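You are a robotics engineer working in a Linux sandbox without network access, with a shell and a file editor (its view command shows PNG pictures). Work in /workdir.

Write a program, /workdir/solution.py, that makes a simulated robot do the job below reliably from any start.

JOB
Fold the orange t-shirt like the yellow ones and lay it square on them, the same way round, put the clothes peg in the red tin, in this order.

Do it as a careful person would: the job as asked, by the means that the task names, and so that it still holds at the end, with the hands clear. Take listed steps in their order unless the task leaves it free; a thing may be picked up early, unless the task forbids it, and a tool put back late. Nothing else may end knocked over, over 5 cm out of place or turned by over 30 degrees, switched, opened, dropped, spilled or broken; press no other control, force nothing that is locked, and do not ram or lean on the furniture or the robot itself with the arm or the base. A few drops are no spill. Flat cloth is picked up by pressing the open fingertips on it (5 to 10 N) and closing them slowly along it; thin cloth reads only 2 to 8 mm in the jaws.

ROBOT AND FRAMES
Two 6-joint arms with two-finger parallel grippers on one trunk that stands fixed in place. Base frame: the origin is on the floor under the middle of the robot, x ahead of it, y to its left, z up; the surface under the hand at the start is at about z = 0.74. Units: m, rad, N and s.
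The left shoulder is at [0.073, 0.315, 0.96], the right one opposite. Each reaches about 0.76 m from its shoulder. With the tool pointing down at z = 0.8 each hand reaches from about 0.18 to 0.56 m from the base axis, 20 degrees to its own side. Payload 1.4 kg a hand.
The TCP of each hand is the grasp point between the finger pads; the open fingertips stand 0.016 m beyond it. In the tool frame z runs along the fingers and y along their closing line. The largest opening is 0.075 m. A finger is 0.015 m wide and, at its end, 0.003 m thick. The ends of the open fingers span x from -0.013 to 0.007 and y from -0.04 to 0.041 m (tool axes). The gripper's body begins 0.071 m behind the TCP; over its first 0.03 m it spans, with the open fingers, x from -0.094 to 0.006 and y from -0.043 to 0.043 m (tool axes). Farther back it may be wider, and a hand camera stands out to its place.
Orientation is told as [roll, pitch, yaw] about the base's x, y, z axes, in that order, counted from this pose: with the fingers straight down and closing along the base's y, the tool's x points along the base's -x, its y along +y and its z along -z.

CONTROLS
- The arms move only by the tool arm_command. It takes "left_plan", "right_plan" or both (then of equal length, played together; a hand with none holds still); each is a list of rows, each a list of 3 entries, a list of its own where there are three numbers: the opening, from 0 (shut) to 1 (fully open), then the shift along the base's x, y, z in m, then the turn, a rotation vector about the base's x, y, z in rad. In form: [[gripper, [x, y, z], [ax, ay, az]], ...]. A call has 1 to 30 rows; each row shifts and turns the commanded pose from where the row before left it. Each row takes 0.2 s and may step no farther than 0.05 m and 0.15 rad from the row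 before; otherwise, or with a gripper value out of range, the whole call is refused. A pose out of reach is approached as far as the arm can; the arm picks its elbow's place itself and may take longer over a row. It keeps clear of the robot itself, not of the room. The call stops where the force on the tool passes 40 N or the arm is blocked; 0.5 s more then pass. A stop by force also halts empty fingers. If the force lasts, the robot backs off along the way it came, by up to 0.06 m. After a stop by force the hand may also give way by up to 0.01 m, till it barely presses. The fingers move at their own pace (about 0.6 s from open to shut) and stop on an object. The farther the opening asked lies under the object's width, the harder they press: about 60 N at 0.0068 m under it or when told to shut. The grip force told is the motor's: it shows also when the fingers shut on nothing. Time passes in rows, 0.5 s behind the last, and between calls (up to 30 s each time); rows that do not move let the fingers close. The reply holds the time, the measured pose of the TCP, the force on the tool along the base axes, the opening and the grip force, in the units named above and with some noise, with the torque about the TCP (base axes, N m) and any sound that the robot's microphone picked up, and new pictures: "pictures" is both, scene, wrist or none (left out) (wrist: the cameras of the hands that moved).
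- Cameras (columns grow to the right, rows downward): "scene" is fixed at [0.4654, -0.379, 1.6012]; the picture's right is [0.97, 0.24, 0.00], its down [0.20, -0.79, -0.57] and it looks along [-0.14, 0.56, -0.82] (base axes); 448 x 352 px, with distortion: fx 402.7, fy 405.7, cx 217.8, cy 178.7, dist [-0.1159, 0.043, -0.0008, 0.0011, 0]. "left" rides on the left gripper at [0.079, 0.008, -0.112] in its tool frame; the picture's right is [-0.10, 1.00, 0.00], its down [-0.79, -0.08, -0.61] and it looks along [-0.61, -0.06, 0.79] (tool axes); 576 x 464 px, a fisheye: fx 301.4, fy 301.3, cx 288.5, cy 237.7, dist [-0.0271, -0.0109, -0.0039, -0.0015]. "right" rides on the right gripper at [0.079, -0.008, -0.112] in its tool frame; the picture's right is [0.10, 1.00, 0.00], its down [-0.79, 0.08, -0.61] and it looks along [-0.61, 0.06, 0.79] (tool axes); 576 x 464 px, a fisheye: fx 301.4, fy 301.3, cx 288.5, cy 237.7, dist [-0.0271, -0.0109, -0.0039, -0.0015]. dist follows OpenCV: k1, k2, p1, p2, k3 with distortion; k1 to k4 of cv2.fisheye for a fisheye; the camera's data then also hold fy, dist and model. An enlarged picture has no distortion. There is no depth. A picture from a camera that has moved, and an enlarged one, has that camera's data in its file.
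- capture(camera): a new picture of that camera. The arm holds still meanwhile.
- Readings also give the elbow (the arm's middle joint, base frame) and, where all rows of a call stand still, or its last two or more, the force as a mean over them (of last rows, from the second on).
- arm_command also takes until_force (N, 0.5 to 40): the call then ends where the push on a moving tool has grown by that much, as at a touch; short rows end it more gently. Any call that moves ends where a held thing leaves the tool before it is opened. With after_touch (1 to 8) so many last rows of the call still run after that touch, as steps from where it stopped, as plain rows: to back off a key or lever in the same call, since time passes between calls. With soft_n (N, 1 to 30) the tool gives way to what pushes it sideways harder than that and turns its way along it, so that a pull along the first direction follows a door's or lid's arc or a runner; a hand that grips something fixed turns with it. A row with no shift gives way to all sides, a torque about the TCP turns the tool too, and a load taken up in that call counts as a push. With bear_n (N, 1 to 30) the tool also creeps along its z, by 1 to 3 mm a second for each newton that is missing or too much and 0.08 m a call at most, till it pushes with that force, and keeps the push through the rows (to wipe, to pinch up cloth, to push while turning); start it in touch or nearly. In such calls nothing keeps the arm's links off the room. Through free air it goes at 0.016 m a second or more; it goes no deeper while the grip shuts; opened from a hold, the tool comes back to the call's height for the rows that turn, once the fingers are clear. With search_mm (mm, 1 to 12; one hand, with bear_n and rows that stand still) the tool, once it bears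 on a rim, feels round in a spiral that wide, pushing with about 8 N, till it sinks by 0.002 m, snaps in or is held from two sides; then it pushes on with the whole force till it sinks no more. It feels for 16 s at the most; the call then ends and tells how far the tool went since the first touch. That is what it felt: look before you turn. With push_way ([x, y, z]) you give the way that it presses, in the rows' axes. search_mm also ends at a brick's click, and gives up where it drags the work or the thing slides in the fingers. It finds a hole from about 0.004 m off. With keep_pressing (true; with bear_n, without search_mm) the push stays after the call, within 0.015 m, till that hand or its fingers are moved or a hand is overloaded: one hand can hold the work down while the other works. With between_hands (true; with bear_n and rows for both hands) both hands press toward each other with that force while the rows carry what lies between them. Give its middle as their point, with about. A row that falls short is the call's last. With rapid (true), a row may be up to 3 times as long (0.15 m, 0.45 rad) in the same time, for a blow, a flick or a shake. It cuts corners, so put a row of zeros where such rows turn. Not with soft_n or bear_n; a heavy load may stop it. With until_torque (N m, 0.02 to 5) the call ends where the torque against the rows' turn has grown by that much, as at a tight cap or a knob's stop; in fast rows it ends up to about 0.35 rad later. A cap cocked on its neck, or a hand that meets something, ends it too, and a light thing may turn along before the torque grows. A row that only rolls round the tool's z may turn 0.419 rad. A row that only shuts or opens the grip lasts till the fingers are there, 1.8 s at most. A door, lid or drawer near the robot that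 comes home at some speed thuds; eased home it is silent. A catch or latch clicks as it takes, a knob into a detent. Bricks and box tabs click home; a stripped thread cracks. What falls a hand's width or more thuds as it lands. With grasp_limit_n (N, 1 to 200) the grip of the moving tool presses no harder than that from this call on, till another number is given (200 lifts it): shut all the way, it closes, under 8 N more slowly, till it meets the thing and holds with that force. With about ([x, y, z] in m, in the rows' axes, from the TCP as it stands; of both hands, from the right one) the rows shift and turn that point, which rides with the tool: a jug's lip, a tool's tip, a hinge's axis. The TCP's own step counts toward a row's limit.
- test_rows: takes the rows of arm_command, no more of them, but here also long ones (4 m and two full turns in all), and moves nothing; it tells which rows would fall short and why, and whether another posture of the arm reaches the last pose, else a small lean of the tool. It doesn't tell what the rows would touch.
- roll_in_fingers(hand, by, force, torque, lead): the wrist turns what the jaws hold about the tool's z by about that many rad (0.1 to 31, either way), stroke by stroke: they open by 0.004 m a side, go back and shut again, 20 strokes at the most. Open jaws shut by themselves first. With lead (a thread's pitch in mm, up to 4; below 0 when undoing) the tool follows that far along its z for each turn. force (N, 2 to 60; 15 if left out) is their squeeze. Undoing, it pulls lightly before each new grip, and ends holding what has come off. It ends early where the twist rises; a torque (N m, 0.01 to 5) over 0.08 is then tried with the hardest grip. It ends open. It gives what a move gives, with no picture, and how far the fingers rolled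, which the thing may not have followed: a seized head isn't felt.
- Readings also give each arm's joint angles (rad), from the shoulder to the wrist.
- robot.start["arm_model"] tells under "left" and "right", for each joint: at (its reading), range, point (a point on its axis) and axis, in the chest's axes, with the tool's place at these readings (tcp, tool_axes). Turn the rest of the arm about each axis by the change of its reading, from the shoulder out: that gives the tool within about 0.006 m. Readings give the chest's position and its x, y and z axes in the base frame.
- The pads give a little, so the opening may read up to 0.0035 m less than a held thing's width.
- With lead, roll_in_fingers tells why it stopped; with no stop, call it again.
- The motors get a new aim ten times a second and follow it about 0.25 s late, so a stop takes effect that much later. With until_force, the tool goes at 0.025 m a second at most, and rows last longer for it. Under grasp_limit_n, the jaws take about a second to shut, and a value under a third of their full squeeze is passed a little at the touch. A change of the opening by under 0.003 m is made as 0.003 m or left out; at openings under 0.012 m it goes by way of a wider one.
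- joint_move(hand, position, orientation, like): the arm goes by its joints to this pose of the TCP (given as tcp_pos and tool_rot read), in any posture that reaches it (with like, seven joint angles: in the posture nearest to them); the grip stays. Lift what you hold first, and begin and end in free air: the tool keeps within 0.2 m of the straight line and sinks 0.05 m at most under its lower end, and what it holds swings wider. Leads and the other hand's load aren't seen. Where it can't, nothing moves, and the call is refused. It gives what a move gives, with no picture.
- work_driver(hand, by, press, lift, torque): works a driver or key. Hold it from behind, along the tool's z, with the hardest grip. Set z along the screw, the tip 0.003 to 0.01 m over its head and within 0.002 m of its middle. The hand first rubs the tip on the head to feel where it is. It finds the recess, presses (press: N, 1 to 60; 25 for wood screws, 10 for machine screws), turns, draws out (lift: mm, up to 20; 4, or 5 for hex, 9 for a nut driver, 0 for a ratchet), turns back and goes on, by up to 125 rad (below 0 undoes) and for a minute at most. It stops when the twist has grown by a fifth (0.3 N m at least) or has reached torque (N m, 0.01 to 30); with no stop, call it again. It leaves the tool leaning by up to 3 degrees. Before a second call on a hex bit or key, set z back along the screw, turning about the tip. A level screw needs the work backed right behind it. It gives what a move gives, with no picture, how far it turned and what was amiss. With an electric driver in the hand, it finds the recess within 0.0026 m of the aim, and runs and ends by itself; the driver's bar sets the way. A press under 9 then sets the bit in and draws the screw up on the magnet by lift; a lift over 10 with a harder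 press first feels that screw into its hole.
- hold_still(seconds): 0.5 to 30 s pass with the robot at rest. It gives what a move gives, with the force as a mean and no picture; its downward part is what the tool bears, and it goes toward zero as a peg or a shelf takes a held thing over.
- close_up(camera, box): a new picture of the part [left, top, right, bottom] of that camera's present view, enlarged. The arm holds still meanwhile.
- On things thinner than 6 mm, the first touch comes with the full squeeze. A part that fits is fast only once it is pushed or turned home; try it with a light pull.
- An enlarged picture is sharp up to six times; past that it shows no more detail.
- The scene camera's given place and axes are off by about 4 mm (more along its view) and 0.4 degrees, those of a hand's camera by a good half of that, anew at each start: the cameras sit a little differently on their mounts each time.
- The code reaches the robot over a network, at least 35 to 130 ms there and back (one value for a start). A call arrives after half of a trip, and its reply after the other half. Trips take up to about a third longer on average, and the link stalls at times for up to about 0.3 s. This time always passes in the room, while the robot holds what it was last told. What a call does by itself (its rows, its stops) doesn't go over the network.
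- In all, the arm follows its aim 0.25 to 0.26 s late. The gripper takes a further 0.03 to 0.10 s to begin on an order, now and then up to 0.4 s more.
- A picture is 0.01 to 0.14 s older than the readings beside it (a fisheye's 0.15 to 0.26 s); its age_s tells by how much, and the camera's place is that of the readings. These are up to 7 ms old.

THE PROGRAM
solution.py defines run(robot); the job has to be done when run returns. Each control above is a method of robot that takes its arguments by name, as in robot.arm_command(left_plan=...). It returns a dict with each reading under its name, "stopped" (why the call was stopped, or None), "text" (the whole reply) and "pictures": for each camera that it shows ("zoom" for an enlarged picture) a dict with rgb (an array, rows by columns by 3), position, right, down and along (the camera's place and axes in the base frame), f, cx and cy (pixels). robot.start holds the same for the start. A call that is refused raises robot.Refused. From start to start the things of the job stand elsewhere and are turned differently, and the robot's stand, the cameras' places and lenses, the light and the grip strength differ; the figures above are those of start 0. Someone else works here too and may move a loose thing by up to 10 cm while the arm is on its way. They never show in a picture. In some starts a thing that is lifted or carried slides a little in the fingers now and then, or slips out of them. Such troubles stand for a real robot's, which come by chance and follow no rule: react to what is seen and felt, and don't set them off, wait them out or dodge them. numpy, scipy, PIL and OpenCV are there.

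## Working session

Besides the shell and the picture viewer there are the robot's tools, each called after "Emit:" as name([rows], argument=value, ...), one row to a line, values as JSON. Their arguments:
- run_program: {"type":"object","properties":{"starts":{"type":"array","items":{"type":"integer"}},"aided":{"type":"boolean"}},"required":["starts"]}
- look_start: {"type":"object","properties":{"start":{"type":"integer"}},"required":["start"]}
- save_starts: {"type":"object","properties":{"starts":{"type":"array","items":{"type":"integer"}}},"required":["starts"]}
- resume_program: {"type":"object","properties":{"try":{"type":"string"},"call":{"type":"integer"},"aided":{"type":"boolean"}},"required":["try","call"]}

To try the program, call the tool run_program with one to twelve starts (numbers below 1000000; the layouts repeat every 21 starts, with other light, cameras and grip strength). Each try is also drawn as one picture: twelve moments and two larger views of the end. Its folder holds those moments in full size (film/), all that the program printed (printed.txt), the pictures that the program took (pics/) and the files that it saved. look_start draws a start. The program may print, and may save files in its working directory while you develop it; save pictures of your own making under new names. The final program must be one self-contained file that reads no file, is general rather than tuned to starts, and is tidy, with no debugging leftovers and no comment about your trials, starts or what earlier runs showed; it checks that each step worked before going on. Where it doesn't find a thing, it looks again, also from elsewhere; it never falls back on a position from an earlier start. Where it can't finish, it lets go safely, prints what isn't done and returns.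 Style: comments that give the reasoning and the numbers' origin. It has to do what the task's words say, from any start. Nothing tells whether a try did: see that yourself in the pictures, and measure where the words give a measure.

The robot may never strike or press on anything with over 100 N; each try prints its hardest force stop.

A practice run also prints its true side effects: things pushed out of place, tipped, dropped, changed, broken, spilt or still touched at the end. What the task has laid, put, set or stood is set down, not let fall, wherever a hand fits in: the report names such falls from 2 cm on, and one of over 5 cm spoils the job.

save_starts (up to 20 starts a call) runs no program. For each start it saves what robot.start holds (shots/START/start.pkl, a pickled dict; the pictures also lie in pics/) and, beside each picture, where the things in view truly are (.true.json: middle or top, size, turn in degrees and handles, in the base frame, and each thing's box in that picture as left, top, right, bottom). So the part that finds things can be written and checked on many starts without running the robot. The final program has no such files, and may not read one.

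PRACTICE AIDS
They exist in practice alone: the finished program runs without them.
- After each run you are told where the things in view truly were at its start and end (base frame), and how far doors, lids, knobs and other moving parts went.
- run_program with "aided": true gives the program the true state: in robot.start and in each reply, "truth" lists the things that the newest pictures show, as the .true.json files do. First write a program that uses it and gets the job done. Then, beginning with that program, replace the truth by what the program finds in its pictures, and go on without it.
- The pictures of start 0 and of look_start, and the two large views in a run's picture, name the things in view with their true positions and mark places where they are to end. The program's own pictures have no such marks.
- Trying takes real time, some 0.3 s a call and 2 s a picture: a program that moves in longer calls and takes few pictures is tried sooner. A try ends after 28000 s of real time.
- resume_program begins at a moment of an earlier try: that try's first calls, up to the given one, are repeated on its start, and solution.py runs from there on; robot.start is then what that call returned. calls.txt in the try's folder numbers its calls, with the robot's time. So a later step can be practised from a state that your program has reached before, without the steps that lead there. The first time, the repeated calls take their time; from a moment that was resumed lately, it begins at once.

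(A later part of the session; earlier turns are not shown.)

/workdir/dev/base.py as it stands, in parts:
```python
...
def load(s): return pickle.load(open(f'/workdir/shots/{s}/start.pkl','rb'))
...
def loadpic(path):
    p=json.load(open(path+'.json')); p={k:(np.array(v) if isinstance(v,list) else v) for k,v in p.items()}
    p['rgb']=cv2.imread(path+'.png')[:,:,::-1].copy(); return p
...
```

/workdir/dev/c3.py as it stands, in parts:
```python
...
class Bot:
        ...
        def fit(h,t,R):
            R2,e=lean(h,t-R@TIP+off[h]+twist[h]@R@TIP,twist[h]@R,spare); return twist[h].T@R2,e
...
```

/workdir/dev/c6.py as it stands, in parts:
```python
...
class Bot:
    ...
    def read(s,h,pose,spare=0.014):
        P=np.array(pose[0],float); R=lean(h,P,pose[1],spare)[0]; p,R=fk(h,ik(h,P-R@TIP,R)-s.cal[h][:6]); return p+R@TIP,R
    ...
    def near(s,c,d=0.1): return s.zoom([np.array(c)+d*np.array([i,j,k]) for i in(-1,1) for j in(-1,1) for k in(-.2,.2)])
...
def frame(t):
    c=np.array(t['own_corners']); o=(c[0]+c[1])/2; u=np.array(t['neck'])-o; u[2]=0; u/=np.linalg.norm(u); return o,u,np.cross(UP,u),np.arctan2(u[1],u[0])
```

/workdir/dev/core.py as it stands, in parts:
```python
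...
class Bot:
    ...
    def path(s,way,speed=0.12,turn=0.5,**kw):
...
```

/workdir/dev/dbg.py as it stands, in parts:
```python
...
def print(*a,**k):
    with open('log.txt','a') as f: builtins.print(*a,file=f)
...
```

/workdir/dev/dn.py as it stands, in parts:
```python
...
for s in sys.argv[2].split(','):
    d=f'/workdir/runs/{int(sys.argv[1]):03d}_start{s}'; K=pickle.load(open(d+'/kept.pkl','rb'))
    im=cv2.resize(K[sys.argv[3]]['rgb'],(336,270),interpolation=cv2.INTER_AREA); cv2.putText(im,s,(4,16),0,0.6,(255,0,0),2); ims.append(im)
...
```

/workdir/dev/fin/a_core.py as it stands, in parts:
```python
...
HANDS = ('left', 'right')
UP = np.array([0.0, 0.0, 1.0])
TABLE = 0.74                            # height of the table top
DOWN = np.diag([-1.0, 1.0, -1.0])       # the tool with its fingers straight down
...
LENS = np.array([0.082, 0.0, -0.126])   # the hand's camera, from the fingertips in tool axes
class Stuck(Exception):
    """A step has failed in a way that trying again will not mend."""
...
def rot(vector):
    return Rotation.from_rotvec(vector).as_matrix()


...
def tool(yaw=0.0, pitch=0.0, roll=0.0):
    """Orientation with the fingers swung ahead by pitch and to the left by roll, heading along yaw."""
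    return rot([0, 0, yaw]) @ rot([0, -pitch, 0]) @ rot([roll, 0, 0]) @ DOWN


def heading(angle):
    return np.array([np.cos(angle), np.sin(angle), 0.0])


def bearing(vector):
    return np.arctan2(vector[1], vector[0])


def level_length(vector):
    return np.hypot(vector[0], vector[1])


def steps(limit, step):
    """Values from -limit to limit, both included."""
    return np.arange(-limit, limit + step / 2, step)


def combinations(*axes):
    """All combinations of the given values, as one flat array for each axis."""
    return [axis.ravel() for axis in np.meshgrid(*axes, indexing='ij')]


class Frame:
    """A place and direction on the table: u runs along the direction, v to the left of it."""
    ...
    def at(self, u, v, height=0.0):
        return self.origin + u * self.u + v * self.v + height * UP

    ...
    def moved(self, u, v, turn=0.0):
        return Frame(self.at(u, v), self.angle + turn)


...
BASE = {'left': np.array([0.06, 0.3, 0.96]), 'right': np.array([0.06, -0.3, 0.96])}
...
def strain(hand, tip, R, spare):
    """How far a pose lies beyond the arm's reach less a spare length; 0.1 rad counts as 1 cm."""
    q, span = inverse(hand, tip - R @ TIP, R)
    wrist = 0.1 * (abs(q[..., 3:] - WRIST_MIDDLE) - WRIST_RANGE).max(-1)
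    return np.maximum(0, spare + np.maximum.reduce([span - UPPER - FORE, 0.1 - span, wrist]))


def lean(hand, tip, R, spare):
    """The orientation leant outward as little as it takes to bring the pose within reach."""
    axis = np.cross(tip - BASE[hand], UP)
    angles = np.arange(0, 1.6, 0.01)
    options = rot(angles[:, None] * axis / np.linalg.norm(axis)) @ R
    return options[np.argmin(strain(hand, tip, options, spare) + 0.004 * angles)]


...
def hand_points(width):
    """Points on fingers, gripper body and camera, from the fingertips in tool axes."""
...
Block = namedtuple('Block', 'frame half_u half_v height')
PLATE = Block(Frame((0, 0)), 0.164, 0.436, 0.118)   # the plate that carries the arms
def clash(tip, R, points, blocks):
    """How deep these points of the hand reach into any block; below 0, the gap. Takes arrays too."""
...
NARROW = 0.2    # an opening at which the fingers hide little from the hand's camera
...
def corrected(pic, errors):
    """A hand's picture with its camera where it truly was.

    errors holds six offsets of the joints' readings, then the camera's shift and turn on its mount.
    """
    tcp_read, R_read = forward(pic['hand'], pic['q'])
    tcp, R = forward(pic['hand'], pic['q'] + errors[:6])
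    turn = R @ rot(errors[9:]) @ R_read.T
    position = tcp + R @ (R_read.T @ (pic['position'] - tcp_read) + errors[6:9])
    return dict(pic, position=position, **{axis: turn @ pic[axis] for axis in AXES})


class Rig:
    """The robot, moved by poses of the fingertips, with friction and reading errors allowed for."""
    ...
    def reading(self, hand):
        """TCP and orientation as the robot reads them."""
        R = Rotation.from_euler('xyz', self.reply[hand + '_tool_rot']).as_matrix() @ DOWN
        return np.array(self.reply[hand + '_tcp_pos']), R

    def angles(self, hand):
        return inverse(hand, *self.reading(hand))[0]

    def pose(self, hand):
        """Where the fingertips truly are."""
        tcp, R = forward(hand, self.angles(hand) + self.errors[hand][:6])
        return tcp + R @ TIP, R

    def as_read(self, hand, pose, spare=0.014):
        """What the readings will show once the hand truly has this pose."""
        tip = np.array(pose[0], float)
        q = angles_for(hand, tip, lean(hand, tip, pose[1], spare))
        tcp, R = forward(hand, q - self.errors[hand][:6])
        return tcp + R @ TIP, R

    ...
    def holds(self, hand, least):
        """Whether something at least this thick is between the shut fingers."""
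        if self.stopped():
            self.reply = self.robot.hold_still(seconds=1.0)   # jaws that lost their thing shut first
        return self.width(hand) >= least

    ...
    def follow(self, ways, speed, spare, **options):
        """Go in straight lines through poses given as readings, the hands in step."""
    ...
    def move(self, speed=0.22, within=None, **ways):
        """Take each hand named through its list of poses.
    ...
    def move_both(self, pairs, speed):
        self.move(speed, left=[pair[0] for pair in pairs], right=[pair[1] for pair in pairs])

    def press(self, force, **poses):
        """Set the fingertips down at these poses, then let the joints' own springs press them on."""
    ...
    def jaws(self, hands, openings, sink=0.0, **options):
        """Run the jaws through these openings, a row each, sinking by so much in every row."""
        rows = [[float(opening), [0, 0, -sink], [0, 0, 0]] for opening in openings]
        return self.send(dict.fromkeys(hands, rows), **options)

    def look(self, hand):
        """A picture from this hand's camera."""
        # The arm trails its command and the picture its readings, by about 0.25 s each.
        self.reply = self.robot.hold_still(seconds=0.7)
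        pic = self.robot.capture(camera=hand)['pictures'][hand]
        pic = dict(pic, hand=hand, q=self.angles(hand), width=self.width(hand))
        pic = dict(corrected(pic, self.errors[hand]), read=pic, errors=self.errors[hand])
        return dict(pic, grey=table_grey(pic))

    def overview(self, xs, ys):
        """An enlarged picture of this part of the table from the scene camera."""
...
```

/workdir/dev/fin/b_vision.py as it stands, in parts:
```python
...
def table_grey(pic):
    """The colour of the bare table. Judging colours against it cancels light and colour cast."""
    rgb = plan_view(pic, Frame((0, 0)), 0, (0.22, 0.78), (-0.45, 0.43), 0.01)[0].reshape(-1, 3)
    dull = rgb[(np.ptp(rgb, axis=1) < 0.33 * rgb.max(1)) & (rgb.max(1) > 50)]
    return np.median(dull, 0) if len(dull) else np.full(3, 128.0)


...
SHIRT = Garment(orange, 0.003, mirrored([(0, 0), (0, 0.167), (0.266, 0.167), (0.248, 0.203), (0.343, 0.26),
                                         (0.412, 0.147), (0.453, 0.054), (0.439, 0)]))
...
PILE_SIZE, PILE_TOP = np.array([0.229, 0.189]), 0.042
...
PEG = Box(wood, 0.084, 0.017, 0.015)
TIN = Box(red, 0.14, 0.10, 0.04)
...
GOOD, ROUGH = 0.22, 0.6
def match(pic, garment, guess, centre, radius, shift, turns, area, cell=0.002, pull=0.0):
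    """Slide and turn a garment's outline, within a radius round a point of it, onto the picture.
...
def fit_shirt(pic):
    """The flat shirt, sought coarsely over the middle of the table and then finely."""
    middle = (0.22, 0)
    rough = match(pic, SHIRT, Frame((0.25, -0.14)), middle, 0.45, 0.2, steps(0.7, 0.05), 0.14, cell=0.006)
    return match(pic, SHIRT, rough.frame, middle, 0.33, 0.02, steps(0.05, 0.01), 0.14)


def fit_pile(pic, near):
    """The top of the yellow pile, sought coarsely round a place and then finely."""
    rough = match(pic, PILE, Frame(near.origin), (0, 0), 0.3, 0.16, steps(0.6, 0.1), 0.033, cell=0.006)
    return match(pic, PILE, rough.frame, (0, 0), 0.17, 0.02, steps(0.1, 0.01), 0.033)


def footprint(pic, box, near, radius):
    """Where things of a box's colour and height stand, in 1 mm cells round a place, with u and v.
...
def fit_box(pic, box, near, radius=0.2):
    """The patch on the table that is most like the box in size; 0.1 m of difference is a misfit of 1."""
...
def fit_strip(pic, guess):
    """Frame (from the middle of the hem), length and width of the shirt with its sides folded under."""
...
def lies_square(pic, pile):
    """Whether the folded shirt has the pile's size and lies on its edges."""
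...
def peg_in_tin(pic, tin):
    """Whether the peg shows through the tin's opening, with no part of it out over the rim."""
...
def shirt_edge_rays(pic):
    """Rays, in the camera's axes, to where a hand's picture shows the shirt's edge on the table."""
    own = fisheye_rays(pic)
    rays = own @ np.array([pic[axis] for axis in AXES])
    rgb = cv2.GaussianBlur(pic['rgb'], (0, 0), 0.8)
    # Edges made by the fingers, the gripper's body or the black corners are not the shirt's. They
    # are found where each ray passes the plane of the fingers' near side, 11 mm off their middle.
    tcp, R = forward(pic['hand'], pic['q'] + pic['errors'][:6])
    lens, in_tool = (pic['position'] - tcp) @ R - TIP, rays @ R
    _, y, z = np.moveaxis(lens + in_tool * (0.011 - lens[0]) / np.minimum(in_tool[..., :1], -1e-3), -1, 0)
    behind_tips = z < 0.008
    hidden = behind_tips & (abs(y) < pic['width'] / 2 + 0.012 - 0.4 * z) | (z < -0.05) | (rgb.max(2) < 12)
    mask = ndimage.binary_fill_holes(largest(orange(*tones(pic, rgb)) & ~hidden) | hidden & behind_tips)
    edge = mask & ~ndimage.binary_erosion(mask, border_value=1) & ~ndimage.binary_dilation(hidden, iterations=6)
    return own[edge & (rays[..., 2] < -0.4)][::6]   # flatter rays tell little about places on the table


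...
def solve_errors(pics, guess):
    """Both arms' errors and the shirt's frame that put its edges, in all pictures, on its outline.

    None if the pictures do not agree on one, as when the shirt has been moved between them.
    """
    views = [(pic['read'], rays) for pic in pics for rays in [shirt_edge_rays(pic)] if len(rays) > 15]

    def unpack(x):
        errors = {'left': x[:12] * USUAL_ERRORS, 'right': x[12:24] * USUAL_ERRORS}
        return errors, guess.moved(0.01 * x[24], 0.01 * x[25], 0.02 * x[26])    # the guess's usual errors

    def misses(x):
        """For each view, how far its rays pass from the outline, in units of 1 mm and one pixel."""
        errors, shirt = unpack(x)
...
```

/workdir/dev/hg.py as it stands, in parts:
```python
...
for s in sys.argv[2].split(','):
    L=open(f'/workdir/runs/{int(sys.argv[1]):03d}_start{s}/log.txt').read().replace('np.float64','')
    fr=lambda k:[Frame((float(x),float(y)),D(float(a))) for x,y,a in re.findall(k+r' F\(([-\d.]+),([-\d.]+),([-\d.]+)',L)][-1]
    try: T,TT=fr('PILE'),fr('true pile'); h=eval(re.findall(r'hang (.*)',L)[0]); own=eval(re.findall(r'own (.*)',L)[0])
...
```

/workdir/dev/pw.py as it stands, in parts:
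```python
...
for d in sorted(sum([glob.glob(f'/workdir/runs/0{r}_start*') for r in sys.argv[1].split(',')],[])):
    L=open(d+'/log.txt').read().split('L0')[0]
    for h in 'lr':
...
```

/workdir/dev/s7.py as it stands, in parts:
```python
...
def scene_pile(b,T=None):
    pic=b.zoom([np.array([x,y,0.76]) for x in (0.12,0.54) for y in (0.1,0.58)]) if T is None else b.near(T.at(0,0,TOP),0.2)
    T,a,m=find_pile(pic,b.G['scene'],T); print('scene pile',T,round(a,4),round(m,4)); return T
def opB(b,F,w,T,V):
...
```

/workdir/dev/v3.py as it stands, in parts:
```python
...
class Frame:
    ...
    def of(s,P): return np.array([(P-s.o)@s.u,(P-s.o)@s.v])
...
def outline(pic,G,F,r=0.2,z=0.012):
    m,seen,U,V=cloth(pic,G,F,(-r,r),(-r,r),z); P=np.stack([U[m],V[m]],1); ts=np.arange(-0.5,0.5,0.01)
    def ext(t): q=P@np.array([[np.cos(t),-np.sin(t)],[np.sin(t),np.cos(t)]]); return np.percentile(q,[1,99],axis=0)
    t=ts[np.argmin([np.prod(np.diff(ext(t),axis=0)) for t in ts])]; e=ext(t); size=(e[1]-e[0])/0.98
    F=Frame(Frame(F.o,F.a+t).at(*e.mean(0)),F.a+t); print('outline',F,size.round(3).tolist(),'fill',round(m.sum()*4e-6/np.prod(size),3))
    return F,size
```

```bash
cd /workdir/dev/fin && python3 - <<'E'
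a=open('a_core.py').read()
a=a.replace("""        pic = dict(pic, hand=hand, q=self.angles(hand), width=self.width(hand))
        pic = dict(corrected(pic, self.errors[hand]), read=pic, errors=self.errors[hand])
""","""        pic = corrected(dict(pic, hand=hand, q=self.angles(hand), width=self.width(hand)), self.errors[hand])
""")
open('a_core.py','w').write(a)
b=open('b_vision.py').read()
b=b.replace("pic['q'] + pic['errors'][:6])","pic['q'])").replace("[(pic['read'], rays) for pic","[(pic, rays) for pic")
open('b_vision.py','w').write(b)
E
cat > c_steps.py <<'E'
# ---------------------------------------------------------------------- getting about and looking

# Parked, the hands are beside the table and out of the scene camera's way. They go there and come
# back by way of GATE, over the table and above the railing, whose top is at z = 0.89.
PARK = {'left': (np.array([0.2, 0.55, 1.0]), tool(1.0)), 'right': (np.array([0.22, -0.52, 0.93]), tool(-0.9))}
GATE = {'left': (np.array([0.33, 0.3, 1.0]), tool()), 'right': (np.array([0.35, -0.3, 0.95]), tool())}
# A raster of the table within the left arm's reach, one view of its camera apart.
RASTER = [Frame((x, y)) for y in (0.28, 0.05) for x in (0.5, 0.68, 0.32)]


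def parked(rig, hand):
    return np.linalg.norm(rig.pose(hand)[0] - PARK[hand][0]) < 0.06


def park(rig, aside=0 * UP):
    """Draw the hands up, first a little aside if asked, and take them out of the way."""
    ways = {}
    for hand in HANDS:
        if not parked(rig, hand):
            tip, R = rig.pose(hand)
            above = np.r_[(tip + aside)[:2], max(0.9, tip[2] + 0.05)]
            ways[hand] = [(tip + aside + 0.04 * UP, R), (above, R), GATE[hand], PARK[hand]]
    if ways:
        rig.move(**ways)


def let_go(rig):
    """Lower whatever is held until it rests, open the fingers and park."""
    for _ in range(2):  # a touch of one hand ends the call for both
        ways = {}
        for hand in HANDS:
            tip, R = rig.pose(hand)
            room = (tip + hand_points(0) @ R.T)[:, 2].min() - TABLE - 0.01
            if rig.grip[hand] == 0 and room > 0.015:
                ways[hand] = [rig.as_read(hand, (tip - room * UP, R))]
        if ways:
            rig.follow(ways, 0.1, 0.014, until_force=10)
    shut = [hand for hand in HANDS if rig.grip[hand] == 0]
    if shut:
        rig.jaws(shut, [0.42])
    park(rig)


def vantage(hand, target, distance, yaw=None):
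    """A pose whose camera looks down on a point from about this distance, clear of the fingers."""
    way = target - BASE[hand]
    outward = bearing(way)
    yaw = outward if yaw is None else np.clip(yaw, outward - 1.8, outward + 1.8)
    # At this height an upright tool reaches 0.42 m out; what lies beyond is seen at a slant.
    tip = target + (distance + LENS[2]) * UP - max(0, level_length(way) - 0.42) * heading(outward)
    pitch = 0.0
    for _ in range(5):
        # The view is free from the tool's axis to the fingers, 32 degrees off it: aim in between.
        R = lean(hand, tip, tool(yaw, pitch), 0.018)
        x, _, z = (target - tip) @ R - LENS
        pitch += np.arctan2(-x, z) - 0.23
    return tip, R


def look_from(rig, hand, pose):
    rig.move(**{hand: [GATE[hand], pose] if parked(rig, hand) and hand == 'right' else [pose]})
    return rig.look(hand)


def locate(rig, name, fit, view, leads):
    """Find a thing with the left hand's camera: where the leads say, else all over the table.

    fit(pic, frame) seeks it near a frame, and view(frame) is the pose to look from. Gives the
    thing's frame and the picture.
    """
    for lead in leads + RASTER:
        for _ in range(2):
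            pic = look_from(rig, 'left', view(lead))
            found = fit(pic, lead)
            if found.misfit > ROUGH:
                break
            if found.misfit < GOOD and level_length(found.frame.origin - lead.origin) < 0.08:
                return found.frame, pic
            lead = found.frame
    raise Stuck(f'{name} is not to be seen')


def pinch(rig, opening, least, thickness=0.0, **poses):
    """Pinch up cloth at these poses and raise it by 2 cm; True if every hand holds some.

    A hand that has less than least between its fingers tries again, pressing harder. Friction adds
    some 3 N to the force aimed for, which makes it the 5 to 10 N that cloth needs.
    """
    rig.grip.update(dict.fromkeys(poses, opening))
    todo = poses
    for force in (4.5, 6.0, 7.5):
        def raised(height):
            return {hand: (tip + height * UP, R) for hand, (tip, R) in todo.items()}

        if any(rig.grip[hand] == 0 for hand in todo):
            rig.jaws(todo, [opening])
        # Coming straight down sets every joint's friction the way that the press expects it.
        high, low = raised(0.04 + thickness), raised(0.02 + thickness)
        rig.move(0.15, **{hand: [high[hand], high[hand], low[hand]] for hand in todo})
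        rig.press(force, **raised(0.004 + thickness / 2))
        # The jaws close by 4 mm a row. A ridge of cloth that gives way between them can end the call.
        if not rig.jaws(todo, [*np.arange(opening - 0.05, 0.15, -0.05), 0, 0, 0], sink=0.0001):
            rig.jaws(todo, [0, 0, 0])
        rig.move(0.1, **{hand: [pose] for hand, pose in raised(0.02).items()})
        todo = {hand: pose for hand, pose in todo.items() if rig.width(hand) < least}
        if not todo:
            break
    return all(rig.holds(hand, SOME_CLOTH) for hand in poses)


def check_cloth_held(rig):
    if not all(rig.holds(hand, SOME_CLOTH) for hand in HANDS):
        raise Stuck('the shirt has slipped out of the fingers')


# ------------------------------------------------------------------- folding the shirt's sides under

# What cloth reads in the jaws: the front alone 1.9 mm, front and back 2.6 mm or more, the strip 5 to 8.5.
SOME_CLOTH, BOTH_LAYERS, ALL_LAYERS = 0.001, 0.00245, 0.004
# The pinches, as u and v on the shirt: 3 cm inside hem and shoulder seam, and half the pile's width
# from the middle, less the 7 mm that the round of the fold adds.
HEM, SHOULDER = np.array([0.03, 0.087]), np.array([0.40, 0.087])
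# Where the pinched line is laid down: clear of the pile, and with the whole swing within reach.
BENCH = Frame((0.30, 0.085), np.radians(-18))
# Views for the calibration: x, y and height from the shirt's middle, then yaw and pitch in degrees.
# They differ in every joint, so that each joint's error shows, and resemble the working poses.
VIEWS = {'right': [(-0.05, 0.045, 0.2, -80, 15), (-0.02, 0, 0.2, 0, 0), (0.09, 0.115, 0.16, 20, 35),
                   (-0.04, -0.075, 0.15, 72, 40), (-0.12, 0.195, 0.2, 70, 15)],
         'left': [(-0.05, 0, 0.2, 60, 10), (-0.17, 0.095, 0.15, 0, -6), (0, 0.125, 0.2, -90, 5),
                  (0, 0.195, 0.15, -108, 38), (-0.19, 0.29, 0.2, -85, 25)]}


def find_shirt(rig):
    """The flat shirt's frame: from the scene camera, else from either hand's, high over the table."""
    found = fit_shirt(rig.overview((0.15, 0.8), (-0.5, 0.2)))
    for hand, y in (('right', -0.2), ('left', 0.0)):
        if found.misfit > GOOD:
            found = fit_shirt(look_from(rig, hand, vantage(hand, np.array([0.45, y, TABLE]), 0.46)))
            park(rig)
    if found.misfit > GOOD:
        raise Stuck('the orange shirt is not to be seen lying flat')
    return found.frame


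def calibrate(rig, shirt):
    """Find both arms' errors from views of the shirt. Gives its frame as they see it, or None."""
    pics = []
    rig.grip = dict.fromkeys(HANDS, NARROW)
    for hand, views in VIEWS.items():
        way = [GATE[hand]]
        for x, y, height, yaw, pitch in views:
            tip = shirt.at(0.23, 0, height) + [x, y, 0]
            outward = bearing(tip - BASE[hand])
            R = tool(np.clip(np.radians(yaw), outward - 1.7, outward + 1.7), np.radians(pitch))
            rig.move(**{hand: way + [(tip, R)]})
            pics.append(rig.look(hand))
            way = []
        if hand == 'right':
            rig.move(right=[GATE[hand], PARK[hand]])
    solution = solve_errors(pics, shirt)
    if solution is None:
        return None
    rig.errors, shirt = solution
    return shirt


def shoulder_pose(shirt):
    """The right hand's most upright pose at the shoulder pinch, with its jaws closing across the shirt."""
    tip = shirt.at(*SHOULDER)
    outward = bearing(tip - BASE['right'])
    # Heading straight outward reaches farthest; start halfway between that and the shirt's direction.
    shares, pitches = combinations(np.arange(0, 1.01, 0.1), np.arange(0.3, 1.3, 0.03))
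    twists = shares * (outward - shirt.angle) / 2
    options = np.array([tool((outward + shirt.angle) / 2 + twist, pitch) for twist, pitch in zip(twists, pitches)])
    beyond = np.maximum(strain('right', tip, options, 0.018), strain('right', tip + 0.04 * UP, options, 0.018))
    return tip, options[np.argmin(pitches + 0.7 * abs(twists) + 1e4 * beyond)]


def take_up(rig, shirt):
    """Pinch the hem with the left hand and the shoulder with the right. False if that has failed."""
    opening = 0.55  # 41 mm gather both layers, yet use up little of the shirt's width
    rig.grip = dict.fromkeys(HANDS, opening)
    rig.move(0.24, left=[(np.array([0.32, 0.15, 0.95]), tool(-0.5)), (shirt.at(0.06, 0.09, 0.12), tool(shirt.angle, -0.2))],
             right=[(np.array([0.38, -0.4, 0.93]), tool(-0.3, 0.3)), (np.array([0.5, -0.32, 0.9]), tool(0, 0.5))])
    seen = match(rig.look('left'), SHIRT, shirt, (0.03, 0.05), 0.25, 0.03, steps(0.06, 0.01), 0.055, pull=0.1)
    hem = seen.frame.at(*HEM)
    if seen.misfit > ROUGH or level_length(hem - shirt.at(*HEM)) > 0.02:
        return False
    # Near the robot the fingers point back at it, so that the camera stays clear of the plate.
    pitch = np.interp(hem[0], [0.19, 0.28], [-0.45, -0.15])
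    if not pinch(rig, opening, BOTH_LAYERS, left=(hem, tool(shirt.angle, pitch))):
        return False

    # Beyond 0.62 m the right hand lies too flat to pinch, so the left draws the shirt nearer, as far
    # as the plate allows. It then rolls its body outward, to make room for the right arm.
    draw = 0.0
    while level_length(shirt.at(*SHOULDER) - draw * shirt.u - BASE['right']) > 0.62 and hem[0] - draw * shirt.u[0] > 0.23:
        draw += 0.005
    rig.move(0.1, left=[(hem - draw * shirt.u + 0.025 * UP, tool(shirt.angle - 0.05, -0.3, -0.1)),
                        (hem - (draw - 0.012) * shirt.u + 0.035 * UP, tool(shirt.angle - 0.1, -0.3, -0.6))])
    shirt = shirt.moved(-draw, 0)

    # Pinching and drawing have shifted the cloth by up to 3 cm, so the shoulder is measured anew.
    tip, R = shoulder_pose(shirt)
    pic = look_from(rig, 'right', (tip + 0.14 * UP - 0.03 * shirt.v, R))
    seen = match(pic, SHIRT, shirt, (0.39, 0.06), 0.2, 0.05, steps(0.2, 0.02), 0.022, pull=0.1)
    shoulder = seen.frame.at(*SHOULDER)
    if seen.misfit > ROUGH or level_length(shoulder - tip) > 0.045:
        return False
    return pinch(rig, opening, BOTH_LAYERS, right=shoulder_pose(Frame(shoulder, shirt.angle).moved(*-SHOULDER)))


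def lay_on_sides(rig):
    """Lift the pinched shirt and lay it down on both its sides. Gives about where the strip lies."""
    hem, shoulder = (rig.pose(hand)[0] for hand in HANDS)
    start, angle = Frame((hem + shoulder) / 2).origin, bearing(shoulder - hem)
    # The 0.37 m of cloth between the pinches are drawn taut, so that the fold comes out straight.
    length = max(np.linalg.norm(shoulder - hem), 0.365) + 0.008

    def line(middle, angle, rise, pitch, roll):
        """Both hands' poses; the shoulder is higher by rise. pitch and roll are the left hand's."""
        half = heading(angle) * np.sqrt(length ** 2 - rise ** 2) / 2 + rise / 2 * UP
        return (middle - half, tool(angle, pitch, roll)), (middle + half, tool(angle + 0.25, 0.55))

    def over_bench(v, height, rise=0.0, roll=0.0):
        return line(BENCH.at(length / 2, v, height), BENCH.angle, rise, -0.25, roll)

    # At 0.35 m the right half of the body and its sleeve, 0.347 m from the pinches, hang free.
    top = BENCH.at(length / 2 - 0.02, 0.02)
    lift = [line(start + (top - start) * k + (0.1 + 0.25 * k) * UP, angle + (BENCH.angle - angle) * k,
                 0.05 * k, -0.3 + 0.05 * k, -0.5 * (1 - k)) for k in (0.25, 0.5, 0.75, 1)]
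    rig.move_both([line(start + [0, 0.01, 0.08], angle - 0.05, 0, -0.3, -0.55)] + lift, 0.15)
    check_cloth_held(rig)

    # Going down to the right lays the right side out on the table, its sleeve trailing to the left.
    # The turning point fixes the right fold: what still hangs there, 0.16 m, and the round of the
    # fold become the strip's top. The left hand rolls outward, out of the right arm's way.
    rig.move_both([over_bench(-0.04, 0.31, 0.03), over_bench(-0.125, 0.235, 0.01, -0.3),
                   over_bench(-0.2, 0.16, 0, -0.45)], 0.1)
    check_cloth_held(rig)
    # Coming back lays the front over it, while the left side, hanging ahead, is swept underneath.
    rig.move_both([over_bench(-0.17, 0.155, 0, -0.35), over_bench(-0.08, 0.09, 0, -0.1),
                   over_bench(-0.02, 0.03), over_bench(0, 0.018)], 0.1)
    rig.jaws(HANDS, [0.35])
    park(rig, aside=0.015 * BENCH.v)
    return BENCH.moved(-HEM[0], -0.08)


def fold_sides(rig):
    """Fold the flat shirt into a strip, and give about where that lies."""
    rig.move(left=[PARK['left']], right=[PARK['right']])
    for _ in range(3):
        shirt = find_shirt(rig)
        if not rig.errors['left'].any():
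            shirt = calibrate(rig, shirt)
        if shirt and take_up(rig, shirt):
            return lay_on_sides(rig)
        let_go(rig)
    raise Stuck('the shirt could not be taken up')


def measure_strip(rig, guess):
    """Check that the sides have gone under, and give the strip's frame and width."""
    for yaw, distance in ((guess.angle + np.pi / 2, 0.39), (guess.angle, 0.46)):
        found = fit_strip(look_from(rig, 'right', vantage('right', guess.at(0.21, 0), distance, yaw)), guess)
        if found:
            strip, length, width = found
            # Still as long as the shirt, and as wide as the pile, each to within 4 cm.
            if abs(length - SHIRT.outline[:, 0].max()) < 0.04 and abs(width - PILE_SIZE[1]) < 0.04:
                return strip, width
    raise Stuck('the sides of the shirt have not folded under evenly')


# --------------------------------------------------------------- folding the strip onto the pile

def strip_pair(frame, u, v, height, left_tilt, right_tilt, roll=0):
    """Poses for both hands, v to either side of a frame's line, with the jaws closing along it.

    The fingers lean in by the tilts, which keeps the hands' bodies apart. Where reach or the plate
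    demand it, a hand twists toward the line's direction, rolls about the fold or (the right one)
    leans in more, as little as will do. Angles are in degrees.
    """
    poses = []
    for hand, side, tilt, more in (('left', 1, left_tilt, [0]), ('right', -1, right_tilt, np.arange(0, 31, 2))):
        tip = frame.at(u, side * v, height)
        twists, rolls, tilts = np.radians(combinations(np.arange(-10, 71, 2), np.arange(-20, 31, 2.5), more))
        options = (rot(np.outer(np.radians(roll) + rolls, frame.v))
                   @ rot(np.outer(frame.angle - side * (np.pi / 2 - twists), UP))
                   @ rot(np.outer(np.radians(tilt) + tilts, [0, -1, 0])) @ DOWN)
        cost = (twists ** 2 + 0.4 * rolls ** 2 + 0.6 * tilts ** 2 + 1e3 * strain(hand, tip, options, 0.016)
                + 100 * np.maximum(0, 0.02 + clash(tip, options, hand_points(0), [PLATE])))
        poses.append((tip, options[np.argmin(cost)]))
    return poses


def pile_from_scene(rig):
    return fit_pile(rig.overview((0.12, 0.56), (0.1, 0.6)), Frame((0.32, 0.3)))


def pile_view(pile, turn=-np.pi / 2):
    return vantage('left', pile.at(0, 0, PILE_TOP), 0.34, pile.angle + turn)


def find_pile(rig):
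    """The pile's frame as the left arm sees it, and the scene camera's fit of it."""
    rig.grip['left'] = NARROW
    from_scene = pile_from_scene(rig)
    leads = [from_scene.frame] if from_scene.misfit < ROUGH else []
    return locate(rig, 'the yellow pile', fit_pile, pile_view, leads)[0], from_scene


def plate_overlap(pile, from_scene):
    """By how much a shirt laid on the pile would come nearer than 1 cm to the robot's plate."""
    x = pile.origin[0]
    if from_scene.misfit < GOOD:
        # The two cameras err independently. The scene's sees the pile's front, and puts it 7 mm out.
        x = (x + from_scene.frame.origin[0] - 0.007) / 2
    # The packet's nearest corner, which is rounded, lies 0.113 m behind the centre and 0.085 m aside.
    return max(0.0, PLATE.half_u + 0.01 - (x - 0.113 * np.cos(pile.angle) - 0.085 * abs(np.sin(pile.angle))))


def fold_onto_pile(rig, strip, width, pile, from_scene):
    """Lift the strip by its middle, lay it doubled on the pile, and check how it lies."""
    # A pile that close to the plate gets its shirt a little shorter, farther out and straighter,
    # each by well under the job's 2.5 cm, so that the robot does not touch the shirt at the end.
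    overlap = plate_overlap(pile, from_scene)
    shorter = min(0.35 * overlap, 0.007)
    # The fold lies 6 mm short of the strip's middle, so that the collar half covers the hem half.
    # The pinches are 36 mm inside the edges, where both sides lie under them.
    fold, reach = 0.219 + shorter, max(0.054, width / 2 - 0.036)
    taut = reach + 0.004

    rig.grip = dict.fromkeys(HANDS, 0.3)
    left, right = strip_pair(strip, fold, 0.1, 0.13, 38, 40)
    rig.move(left=[(np.array([0.42, 0.22, 0.95]), tool(-1.0, 0.3)), left], right=[right, right])
    # The jaws open wide, to gather the layers underneath too.
    left, right = strip_pair(strip, fold, reach, 0, 38, 40)
    if not pinch(rig, 0.9, ALL_LAYERS, thickness=0.005, left=left, right=right):
        raise Stuck('the fingers get no hold of the strip')
    # At 0.29 m both halves, 0.22 m long, hang clear of the table and the pile.
    rig.move_both([strip_pair(strip, fold, taut, 0.1, 44, 45), strip_pair(strip, fold - 0.02, taut, 0.29, 50, 50)], 0.1)
    check_cloth_held(rig)

    # This is the last view of the pile before the shirt hides it: follow it if it has been moved.
    now = pile_from_scene(rig)
    shift = now.frame.origin - from_scene.frame.origin
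    if max(now.misfit, from_scene.misfit) < GOOD and level_length(shift) > 0.015:
        pile = Frame(pile.origin + shift, pile.angle + now.frame.angle - from_scene.frame.angle)

    goal = pile.moved(min(0.5 * overlap, 0.011), 0, -np.sign(pile.angle) * min(1.8 * overlap, 0.04, abs(pile.angle)))
    # The right hand leans more than the left, which makes the cloth hang and land to the left of
    # the hands' middle; the hands keep to the right by as much, at the touch, halfway and at the end.
    touch, halfway, end = goal.moved(0, -0.018), goal.moved(0, -0.012, -0.015), goal.moved(0, -0.005, -0.035)
    rig.move_both([strip_pair(touch, 0.14, taut, 0.29, 50, 52), strip_pair(touch, 0.14, taut, PILE_TOP + 0.225, 50, 52)], 0.15)
    check_cloth_held(rig)
    # The ends touch at the collar edge. The hands then come back and down on a slack curve that
    # does not drag them, and stop 38 mm short of the near edge: the ridge in the jaws unrolls that far.
    last = -0.076 + shorter
    rig.move_both([strip_pair(touch, 0.13, taut, PILE_TOP + 0.2, 50, 52),
                   strip_pair(touch, 0.08, taut, PILE_TOP + 0.175, 50, 52),
                   strip_pair(halfway, 0, taut, PILE_TOP + 0.11, 45, 52),
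                   strip_pair(end, last + 0.02, taut, PILE_TOP + 0.065, 28, 52, 5),
                   strip_pair(end, last, taut, PILE_TOP + 0.04, 15, 52, 5)], 0.08)
    rig.jaws(HANDS, [0.3, 0.4])
    rig.move_both([strip_pair(end, last - 0.005, taut + 0.01, PILE_TOP + 0.08, 15, 52, 5),
                   strip_pair(end, last + 0.01, taut + 0.03, PILE_TOP + 0.16, 15, 52, 5)], 0.1)
    rig.move(left=[pile_view(pile)] * 2, right=[(np.array([0.34, -0.1, 0.95]), tool(0.8)), PARK['right']])

    if not any(lies_square(look_from(rig, 'left', pile_view(pile, turn)), pile) for turn in (-np.pi / 2, 0)):
        raise Stuck('the folded shirt does not lie square on the pile')
    return pile


# --------------------------------------------------------------------------- the peg and the tin

PEG_OPENING = 0.6   # 45 mm leave 14 mm either side of the peg for errors
PEG_HELD = 0.008    # half the peg's width


def railing(y):
    """The railing along the table's left edge, which is 0.44 m or more out, and beyond this y."""
    return Block(Frame((0.4, max(0.44, y) + 0.2)), 1.0, 0.2, 0.15)


def peg_orientations(yaws, rolls, pitches):
    """Like tool(), for arrays, but rolled about the level line of the heading: the peg's own axis."""
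    return rot(np.outer(yaws, UP)) @ rot(np.outer(rolls, [1, 0, 0])) @ rot(np.outer(pitches, [0, -1, 0])) @ DOWN


def locate_box(rig, name, box, view, last=None):
    """Find the peg or the tin: where it was last seen, else where the scene camera shows it."""
    from_scene = fit_box(rig.overview((0.3, 0.82), (-0.05, 0.52)), box, Frame((0.55, 0.24)), 0.3)
    leads = ([last] if last else []) + ([from_scene.frame] if from_scene.misfit < ROUGH else [])
    return locate(rig, name, lambda pic, near: fit_box(pic, box, near), view, leads)


def locate_tin(rig, last=None):
    def view(tin):
        # Turned across the arm, as it will be over the tin, the hand has the same errors as there,
        # and its camera sees the tin's floor. It keeps to the side to which it is turned already.
        outward = bearing(tin.origin - BASE['left'])
        side = -1 if rig.reading('left')[1][:, 0] @ heading(outward + np.pi / 2) > 0 else 1
        return tin.at(0, 0, 0.18) - 0.1 * heading(outward), tool(outward + 1.5 * side, 0.05)

    return locate_box(rig, 'the red tin', TIN, view, last)


def plan_grasp(peg, tin, pile):
    """The orientation, and its pitch, that takes the peg by its sides with 15 mm of room all round."""
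    skews, flips, rolls, pitches = np.radians(combinations(steps(18, 6), [0, 180], steps(48, 4), np.arange(0, 46, 5)))
    options = peg_orientations(peg.angle + flips + skews, rolls, pitches)
    tip = peg.at(0, 0, 0.003)
    blocks = [railing(tip[1] + 0.05), Block(pile, 0.125, 0.105, 0.08), Block(tin, TIN.length / 2, TIN.width / 2, TIN.height)]
    beyond = np.maximum(strain('left', tip, options, 0.018), strain('left', tip + 0.07 * UP, options, 0.018))
    depth = clash(tip, options, hand_points(0.075 * PEG_OPENING), blocks)
    # Best is square to the peg, pitched by 15 degrees so that the gripper's body stands over the
    # fingers, and with the camera, which stands out farthest, away from the railing.
    cost = (3 * skews ** 2 + 1.5 * rolls ** 2 + 0.5 * (pitches - np.radians(15)) ** 2 + 0.2 * (options[:, 1, 0] > 0)
            + 1e3 * beyond + 30 * np.maximum(0, 0.015 + depth))
    best = np.argmin(cost)
    if beyond[best] > 0.018 or depth[best] > 0.02:
        raise Stuck('the peg lies where the hand cannot get at it')
    return options[best], pitches[best]


def plan_release(tin, pitch, R):
    """The pose that brings the held peg level to the tin's floor with the most room, up to 15 mm."""
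    skews, rolls = np.radians(steps(36, 12)), np.radians(steps(68, 4))
    skews, rolls, us, vs, lifts = combinations(skews, rolls, steps(0.012, 0.012), steps(0.02, 0.01), [0, 0.006])
    flip = np.pi * (R[:, 0] @ tin.u > 0)
    options = peg_orientations(tin.angle + flip + skews, rolls, np.full_like(rolls, pitch))
    # The floor is 4 mm up and the peg reaches 3 mm below the tips; rolled, the lower finger does more.
    tips = tin.at(us[:, None], vs[:, None], (0.012 + 0.012 * abs(np.sin(rolls)) + lifts)[:, None])
    peg_ends = np.array([(x, y, 0) for x in (-0.05, 0.05) for y in (-0.012, 0.012)]) @ tool(0, pitch)
    blocks = [railing(tin.origin[1] + 0.09)]
    for side in (1, -1):
        blocks += [Block(tin.moved(side * TIN.length / 2, 0), 0.003, TIN.width / 2, TIN.height),
                   Block(tin.moved(0, side * TIN.width / 2), TIN.length / 2, 0.003, TIN.height)]
    depth = clash(tips, options, np.r_[hand_points(0.03), peg_ends], blocks)
    beyond = np.maximum(strain('left', tips, options, 0.016), strain('left', tips + 0.08 * UP, options, 0.016))
    best = np.argmin(25 * lifts + 0.3 * skews ** 2 + 0.2 * rolls ** 2 + 1e3 * beyond + 60 * np.maximum(0, 0.015 + depth))
    if beyond[best] > 0.02:
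        raise Stuck('the tin is out of reach')
    return tips[best], options[best]


def take_peg(rig, tin, pile):
    """Pick the peg up. Gives the pitch at which it is held, or None if it is not in the fingers."""
    peg = locate_box(rig, 'the clothes peg', PEG, lambda near: vantage('left', near.origin, 0.32))[0]
    R, pitch = plan_grasp(peg, tin, pile)
    tip = peg.at(0, 0, 0.003)
    rig.move(left=[(tip + 0.13 * UP, R), (tip + 0.06 * UP, R)])
    # Seen from the grasping posture, the arm's remaining errors cancel; and the peg may have been moved.
    seen = fit_box(rig.look('left'), PEG, peg, 0.12)
    if seen.misfit > GOOD or level_length(seen.frame.origin - tip) > 0.02 or abs(seen.frame.u @ peg.v) > 0.3:
        rig.move(left=[(tip + 0.16 * UP, R)])
        return None
    tip = seen.frame.at(0, 0, 0.003)
    rig.move(0.1, left=[(tip + 0.04 * UP, R), (tip + 0.02 * UP, R)])
    # The table's height is felt: touch it, then ease off by 3 mm so that the fingers close freely.
    rig.press(1.0, left=(tip, R))
    rig.move(0.05, left=[(np.r_[tip[:2], rig.pose('left')[0][2] + 0.003], R)])
    rig.jaws(['left'], [0, 0, 0], grasp_limit_n=25)
    rig.move(0.1, left=[(tip + 0.1 * UP, R)])
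    return pitch if rig.holds('left', PEG_HELD) else None


def tin_is_there(pic, tin):
    """Whether the red that shows past the fingers lies where the tin is taken to be, to within 2 cm."""
    mask, u, v = footprint(pic, TIN, tin, 0.18)
    within = mask & (abs(u) < TIN.length / 2 + 0.02) & (abs(v) < TIN.width / 2 + 0.02)
    return within.sum() * 1e-6 > 0.25 * TIN.length * TIN.width and within.sum() > 0.93 * mask.sum()


def put_in_tin(rig, tin, pitch):
    """Set the held peg down on the tin's floor, unless it slips out first. Gives the tin's frame."""
    for looks_left in (2, 1, 0):
        tip, R = plan_release(tin, pitch, rig.pose('left')[1])
        rig.move(0.15, within=0.004, left=[(tip + 0.1 * UP, R), (tip + 0.05 * UP, R)])
        if not rig.holds('left', PEG_HELD):
            return tin
        if not looks_left or tin_is_there(rig.look('left'), tin):
            break
        rig.move(0.15, left=[(tip + 0.14 * UP, R)])
        tin = locate_tin(rig, tin)[0]
    rig.move(0.05, left=[(tip, R)])
    # A hand that has come to rest on the floor or the rim is eased, or it would spring on opening.
    height = rig.pose('left')[0][2]
    if height > tip[2] + 0.006:
        tip = np.r_[tip[:2], height + 0.002]
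        rig.move(0.05, left=[(tip, R)])
    rig.jaws(['left'], [0.42])  # just free of the peg, and clear of the walls
    rig.move(0.08, left=[(tip - 0.02 * R[:, 2] + 0.012 * UP, R), (tip - 0.03 * R[:, 2] + 0.12 * UP, R)])
    return tin


def stow_peg(rig, pile):
    """Bring the peg into the tin. Each round starts with a look into it, which is also the check."""
    tin = None
    for rounds_left in range(6, -1, -1):
        rig.grip['left'] = PEG_OPENING
        tin, pic = locate_tin(rig, tin)
        if peg_in_tin(pic, tin):
            return
        pitch = take_peg(rig, tin, pile) if rounds_left else None
        if pitch is not None:
            tin = put_in_tin(rig, tin, pitch)
    raise Stuck('the peg has not got into the tin')


# -------------------------------------------------------------------------------------- the job

def run(robot):
    rig = Rig(robot)
    todo = ['fold the orange t-shirt and lay it square on the yellow ones', 'put the clothes peg in the red tin']
    try:
        guess = fold_sides(rig)
        pile, from_scene = find_pile(rig)
        strip, width = measure_strip(rig, guess)
        pile = fold_onto_pile(rig, strip, width, pile, from_scene)
        todo.pop(0)
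        stow_peg(rig, pile)
        todo.pop(0)
    except (Stuck, robot.Refused) as trouble:
        print(f'Stopped: {trouble}.')
    try:
        let_go(rig)
    except (Stuck, robot.Refused) as trouble:
        print(f'The hands could not be parked: {trouble}.')
    print('Not done: ' + '; '.join(todo) + '.' if todo else 'The shirt is on the pile and the peg is in the tin.')
E
cat a_core.py b_vision.py c_steps.py > final.py; python3 -c "import ast;ast.parse(open('final.py').read())"; wc final.py; awk 'length>110{print FILENAME":"FNR": "length}' final.py | wc -l; python3 -m pyflakes final.py 2>&1 | head
```

```text
 1238  8881 62463 final.py
24
python3.13: No module named pyflakes
```

```bash
cd /workdir/dev/fin && cat > t1.py <<'E'
import sys,pickle,re,glob,time; sys.path.insert(0,'..')
from base import loadpic
from final import *
from multiprocessing import Pool
def fr(L,k,i=-1): x,y,a=re.findall(k+r'F\(([-\d.]+),([-\d.]+),([-\d.]+)',L)[i]; return Frame((float(x),float(y)),np.radians(float(a)))
def df(A,B): return (B.of(A.origin)*1e3).round().astype(int).tolist()+[round(np.degrees(A.angle-B.angle),1)]
def g(p): return dict(p,grey=table_grey(p))
def one(d):
    K=pickle.load(open(d+'/kept.pkl','rb')); L=open(d+'/log.txt').read(); G=table_grey(loadpic(d+'/pics/000_scene')); Z=[dict(loadpic(p[:-4]),grey=G) for p in sorted(glob.glob(d+'/pics/*_zoom.png'))]
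    o=[d[-3:]]; F0=fr(L,'CAL '); F=fr(L,r'CAL F\([^)]*\) '); t=time.time()
    f=fit_shirt(Z[0]); o+=['shirt',df(f.frame,F0),round(f.misfit,2)]
    s=solve_errors([g(p) for p in K['cal']],f.frame); o+=['cal',s and df(s[1],F)]
    f=fit_pile(Z[1],Frame((0.32,0.3))); o+=['spile',df(f.frame,fr(L,'scene pile ',0)),round(f.misfit,2)]
    T=fr(L,'PILE '); f=fit_pile(g(K['pile']),f.frame); o+=['pile',df(f.frame,T),round(f.misfit,2)]
    if 'hem' in K: f=match(g(K['hem']),SHIRT,F,(0.03,0.05),0.25,0.03,steps(0.06,0.01),0.055,pull=0.1); o+=['hem',round(f.misfit,2)]
    f=match(g(K['shoulder']),SHIRT,fr(L,r'pulled [\d.]+ '),(0.39,0.06),0.2,0.05,steps(0.2,0.02),0.022,pull=0.1); o+=['sh',round(f.misfit,2)]
    r=fit_strip(g(K['strip']),BENCH.moved(-0.03,-0.08)); o+=['strip',round(r[1],3),round(r[2],3),lies_square(g(K['packet']),T),round(time.time()-t)]
    return ' '.join(str(x).replace(' ','').replace('np.float64','') for x in o)
with Pool(6) as p:
    for l in p.map(one,sorted(glob.glob('/workdir/runs/02[56]_start*'))): print(l)
E
nproc; OMP_NUM_THREADS=1 python3 t1.py
```

```text
2
106 shirt [1,1,(-0.0)] 0.04 cal [0,0,(0.0)] spile [0,0,(0.0)] 0.04 pile [0,0,(0.0)] 0.06 sh 0.02 strip 0.443 0.191 True 11
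107 shirt [0,0,(0.0)] 0.05 cal [0,0,(0.0)] spile [0,0,(0.0)] 0.08 pile [0,-2,(-0.0)] 0.05 sh 0.05 strip 0.442 0.202 True 17
108 shirt [-2,0,(0.0)] 0.06 cal [0,0,(0.0)] spile [0,0,(0.0)] 0.12 pile [0,0,(-0.6)] 0.05 sh 0.03 strip 0.448 0.194 True 12
110 shirt [0,-2,(0.5)] 0.05 cal [0,0,(0.0)] spile [0,0,(-0.0)] 0.05 pile [1,-1,(0.6)] 0.06 sh 0.03 strip 0.444 0.191 True 10
112 shirt [-2,0,(-0.0)] 0.04 cal [0,0,(0.0)] spile [0,0,(0.0)] 0.06 pile [0,0,(-0.0)] 0.05 sh 0.02 strip 0.448 0.188 True 11
118 shirt [0,0,(0.5)] 0.05 cal [0,0,(0.0)] spile [0,0,(-0.0)] 0.06 pile [0,0,(-0.0)] 0.06 sh 0.03 strip 0.445 0.196 True 11
119 shirt [0,0,(0.0)] 0.04 cal [0,0,(-0.0)] spile [0,0,(-0.0)] 0.06 pile [0,-2,(0.0)] 0.07 sh 0.02 strip 0.446 0.192 True 8
121 shirt [0,0,(-0.0)] 0.05 cal [0,0,(0.0)] spile [0,0,(-0.0)] 0.09 pile [0,1,(0.0)] 0.06 sh 0.05 strip 0.449 0.204 True 11
122 shirt [0,2,(-0.0)] 0.07 cal [0,0,(-0.0)] spile [0,0,(0.0)] 0.08 pile [0,0,(0.0)] 0.04 sh 0.02 strip 0.449 0.197 True 11
125 shirt [-2,0,(-0.0)] 0.04 cal [0,0,(-0.0)] spile [0,0,(-0.0)] 0.06 pile [0,0,(-0.6)] 0.07 sh 0.03 strip 0.444 0.189 True 11
210 shirt [0,0,(0.0)] 0.1 cal [0,1,(0.0)] spile [0,0,(0.0)] 0.11 pile [1,3,(-2.3)] 0.07 hem 0.07 sh 0.02 strip 0.445 0.183 True 13
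212 shirt [0,0,(0.0)] 0.06 cal [0,0,(0.0)] spile [0,0,(-0.0)] 0.07 pile [1,1,(-1.2)] 0.07 hem 0.11 sh 0.03 strip 0.444 0.188 True 11
214 shirt [0,-2,(0.0)] 0.09 cal [0,0,(-0.0)] spile [0,0,(-0.0)] 0.09 pile [-1,-1,(0.6)] 0.05 hem 0.16 sh 0.02 strip 0.443 0.19 True 10
218 shirt [-2,-2,(-0.0)] 0.04 cal [0,0,(-0.0)] spile [0,0,(0.0)] 0.06 pile [0,1,(-0.6)] 0.07 hem 0.06 sh 0.02 strip 0.444 0.188 True 8
219 shirt [-2,2,(0.0)] 0.15 cal [0,0,(-0.0)] spile [0,0,(0.0)] 0.09 pile [1,0,(-0.6)] 0.06 hem 0.15 sh 0.02 strip 0.444 0.199 True 12
221 shirt [0,0,(-0.0)] 0.04 cal [0,0,(0.0)] spile [0,0,(-0.0)] 0.08 pile [-1,0,(1.2)] 0.05 hem 0.08 sh 0.02 strip 0.448 0.196 True 11
224 shirt [-2,0,(0.0)] 0.04 cal [0,-1,(0.0)] spile [0,1,(-0.0)] 0.06 pile [1,0,(-0.0)] 0.07 hem 0.04 sh 0.02 strip 0.448 0.195 True 11
226 shirt [-2,5,(-0.6)] 0.07 cal [0,0,(0.0)] spile [0,0,(-0.0)] 0.1 pile [0,-1,(0.6)] 0.06 hem 0.04 sh 0.02 strip 0.448 0.185 True 8
228 shirt [-2,0,(-0.0)] 0.09 cal [0,0,(-0.0)] spile [0,0,(0.0)] 0.05 pile [0,0,(-0.0)] 0.07 hem 0.14 sh 0.02 strip 0.446 0.187 True 7
230 shirt [3,0,(0.0)] 0.04 cal [0,0,(0.0)] spile [0,0,(-0.0)] 0.06 pile [2,0,(0.0)] 0.07 hem 0.05 sh 0.02 strip 0.446 0.192 True 7
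```

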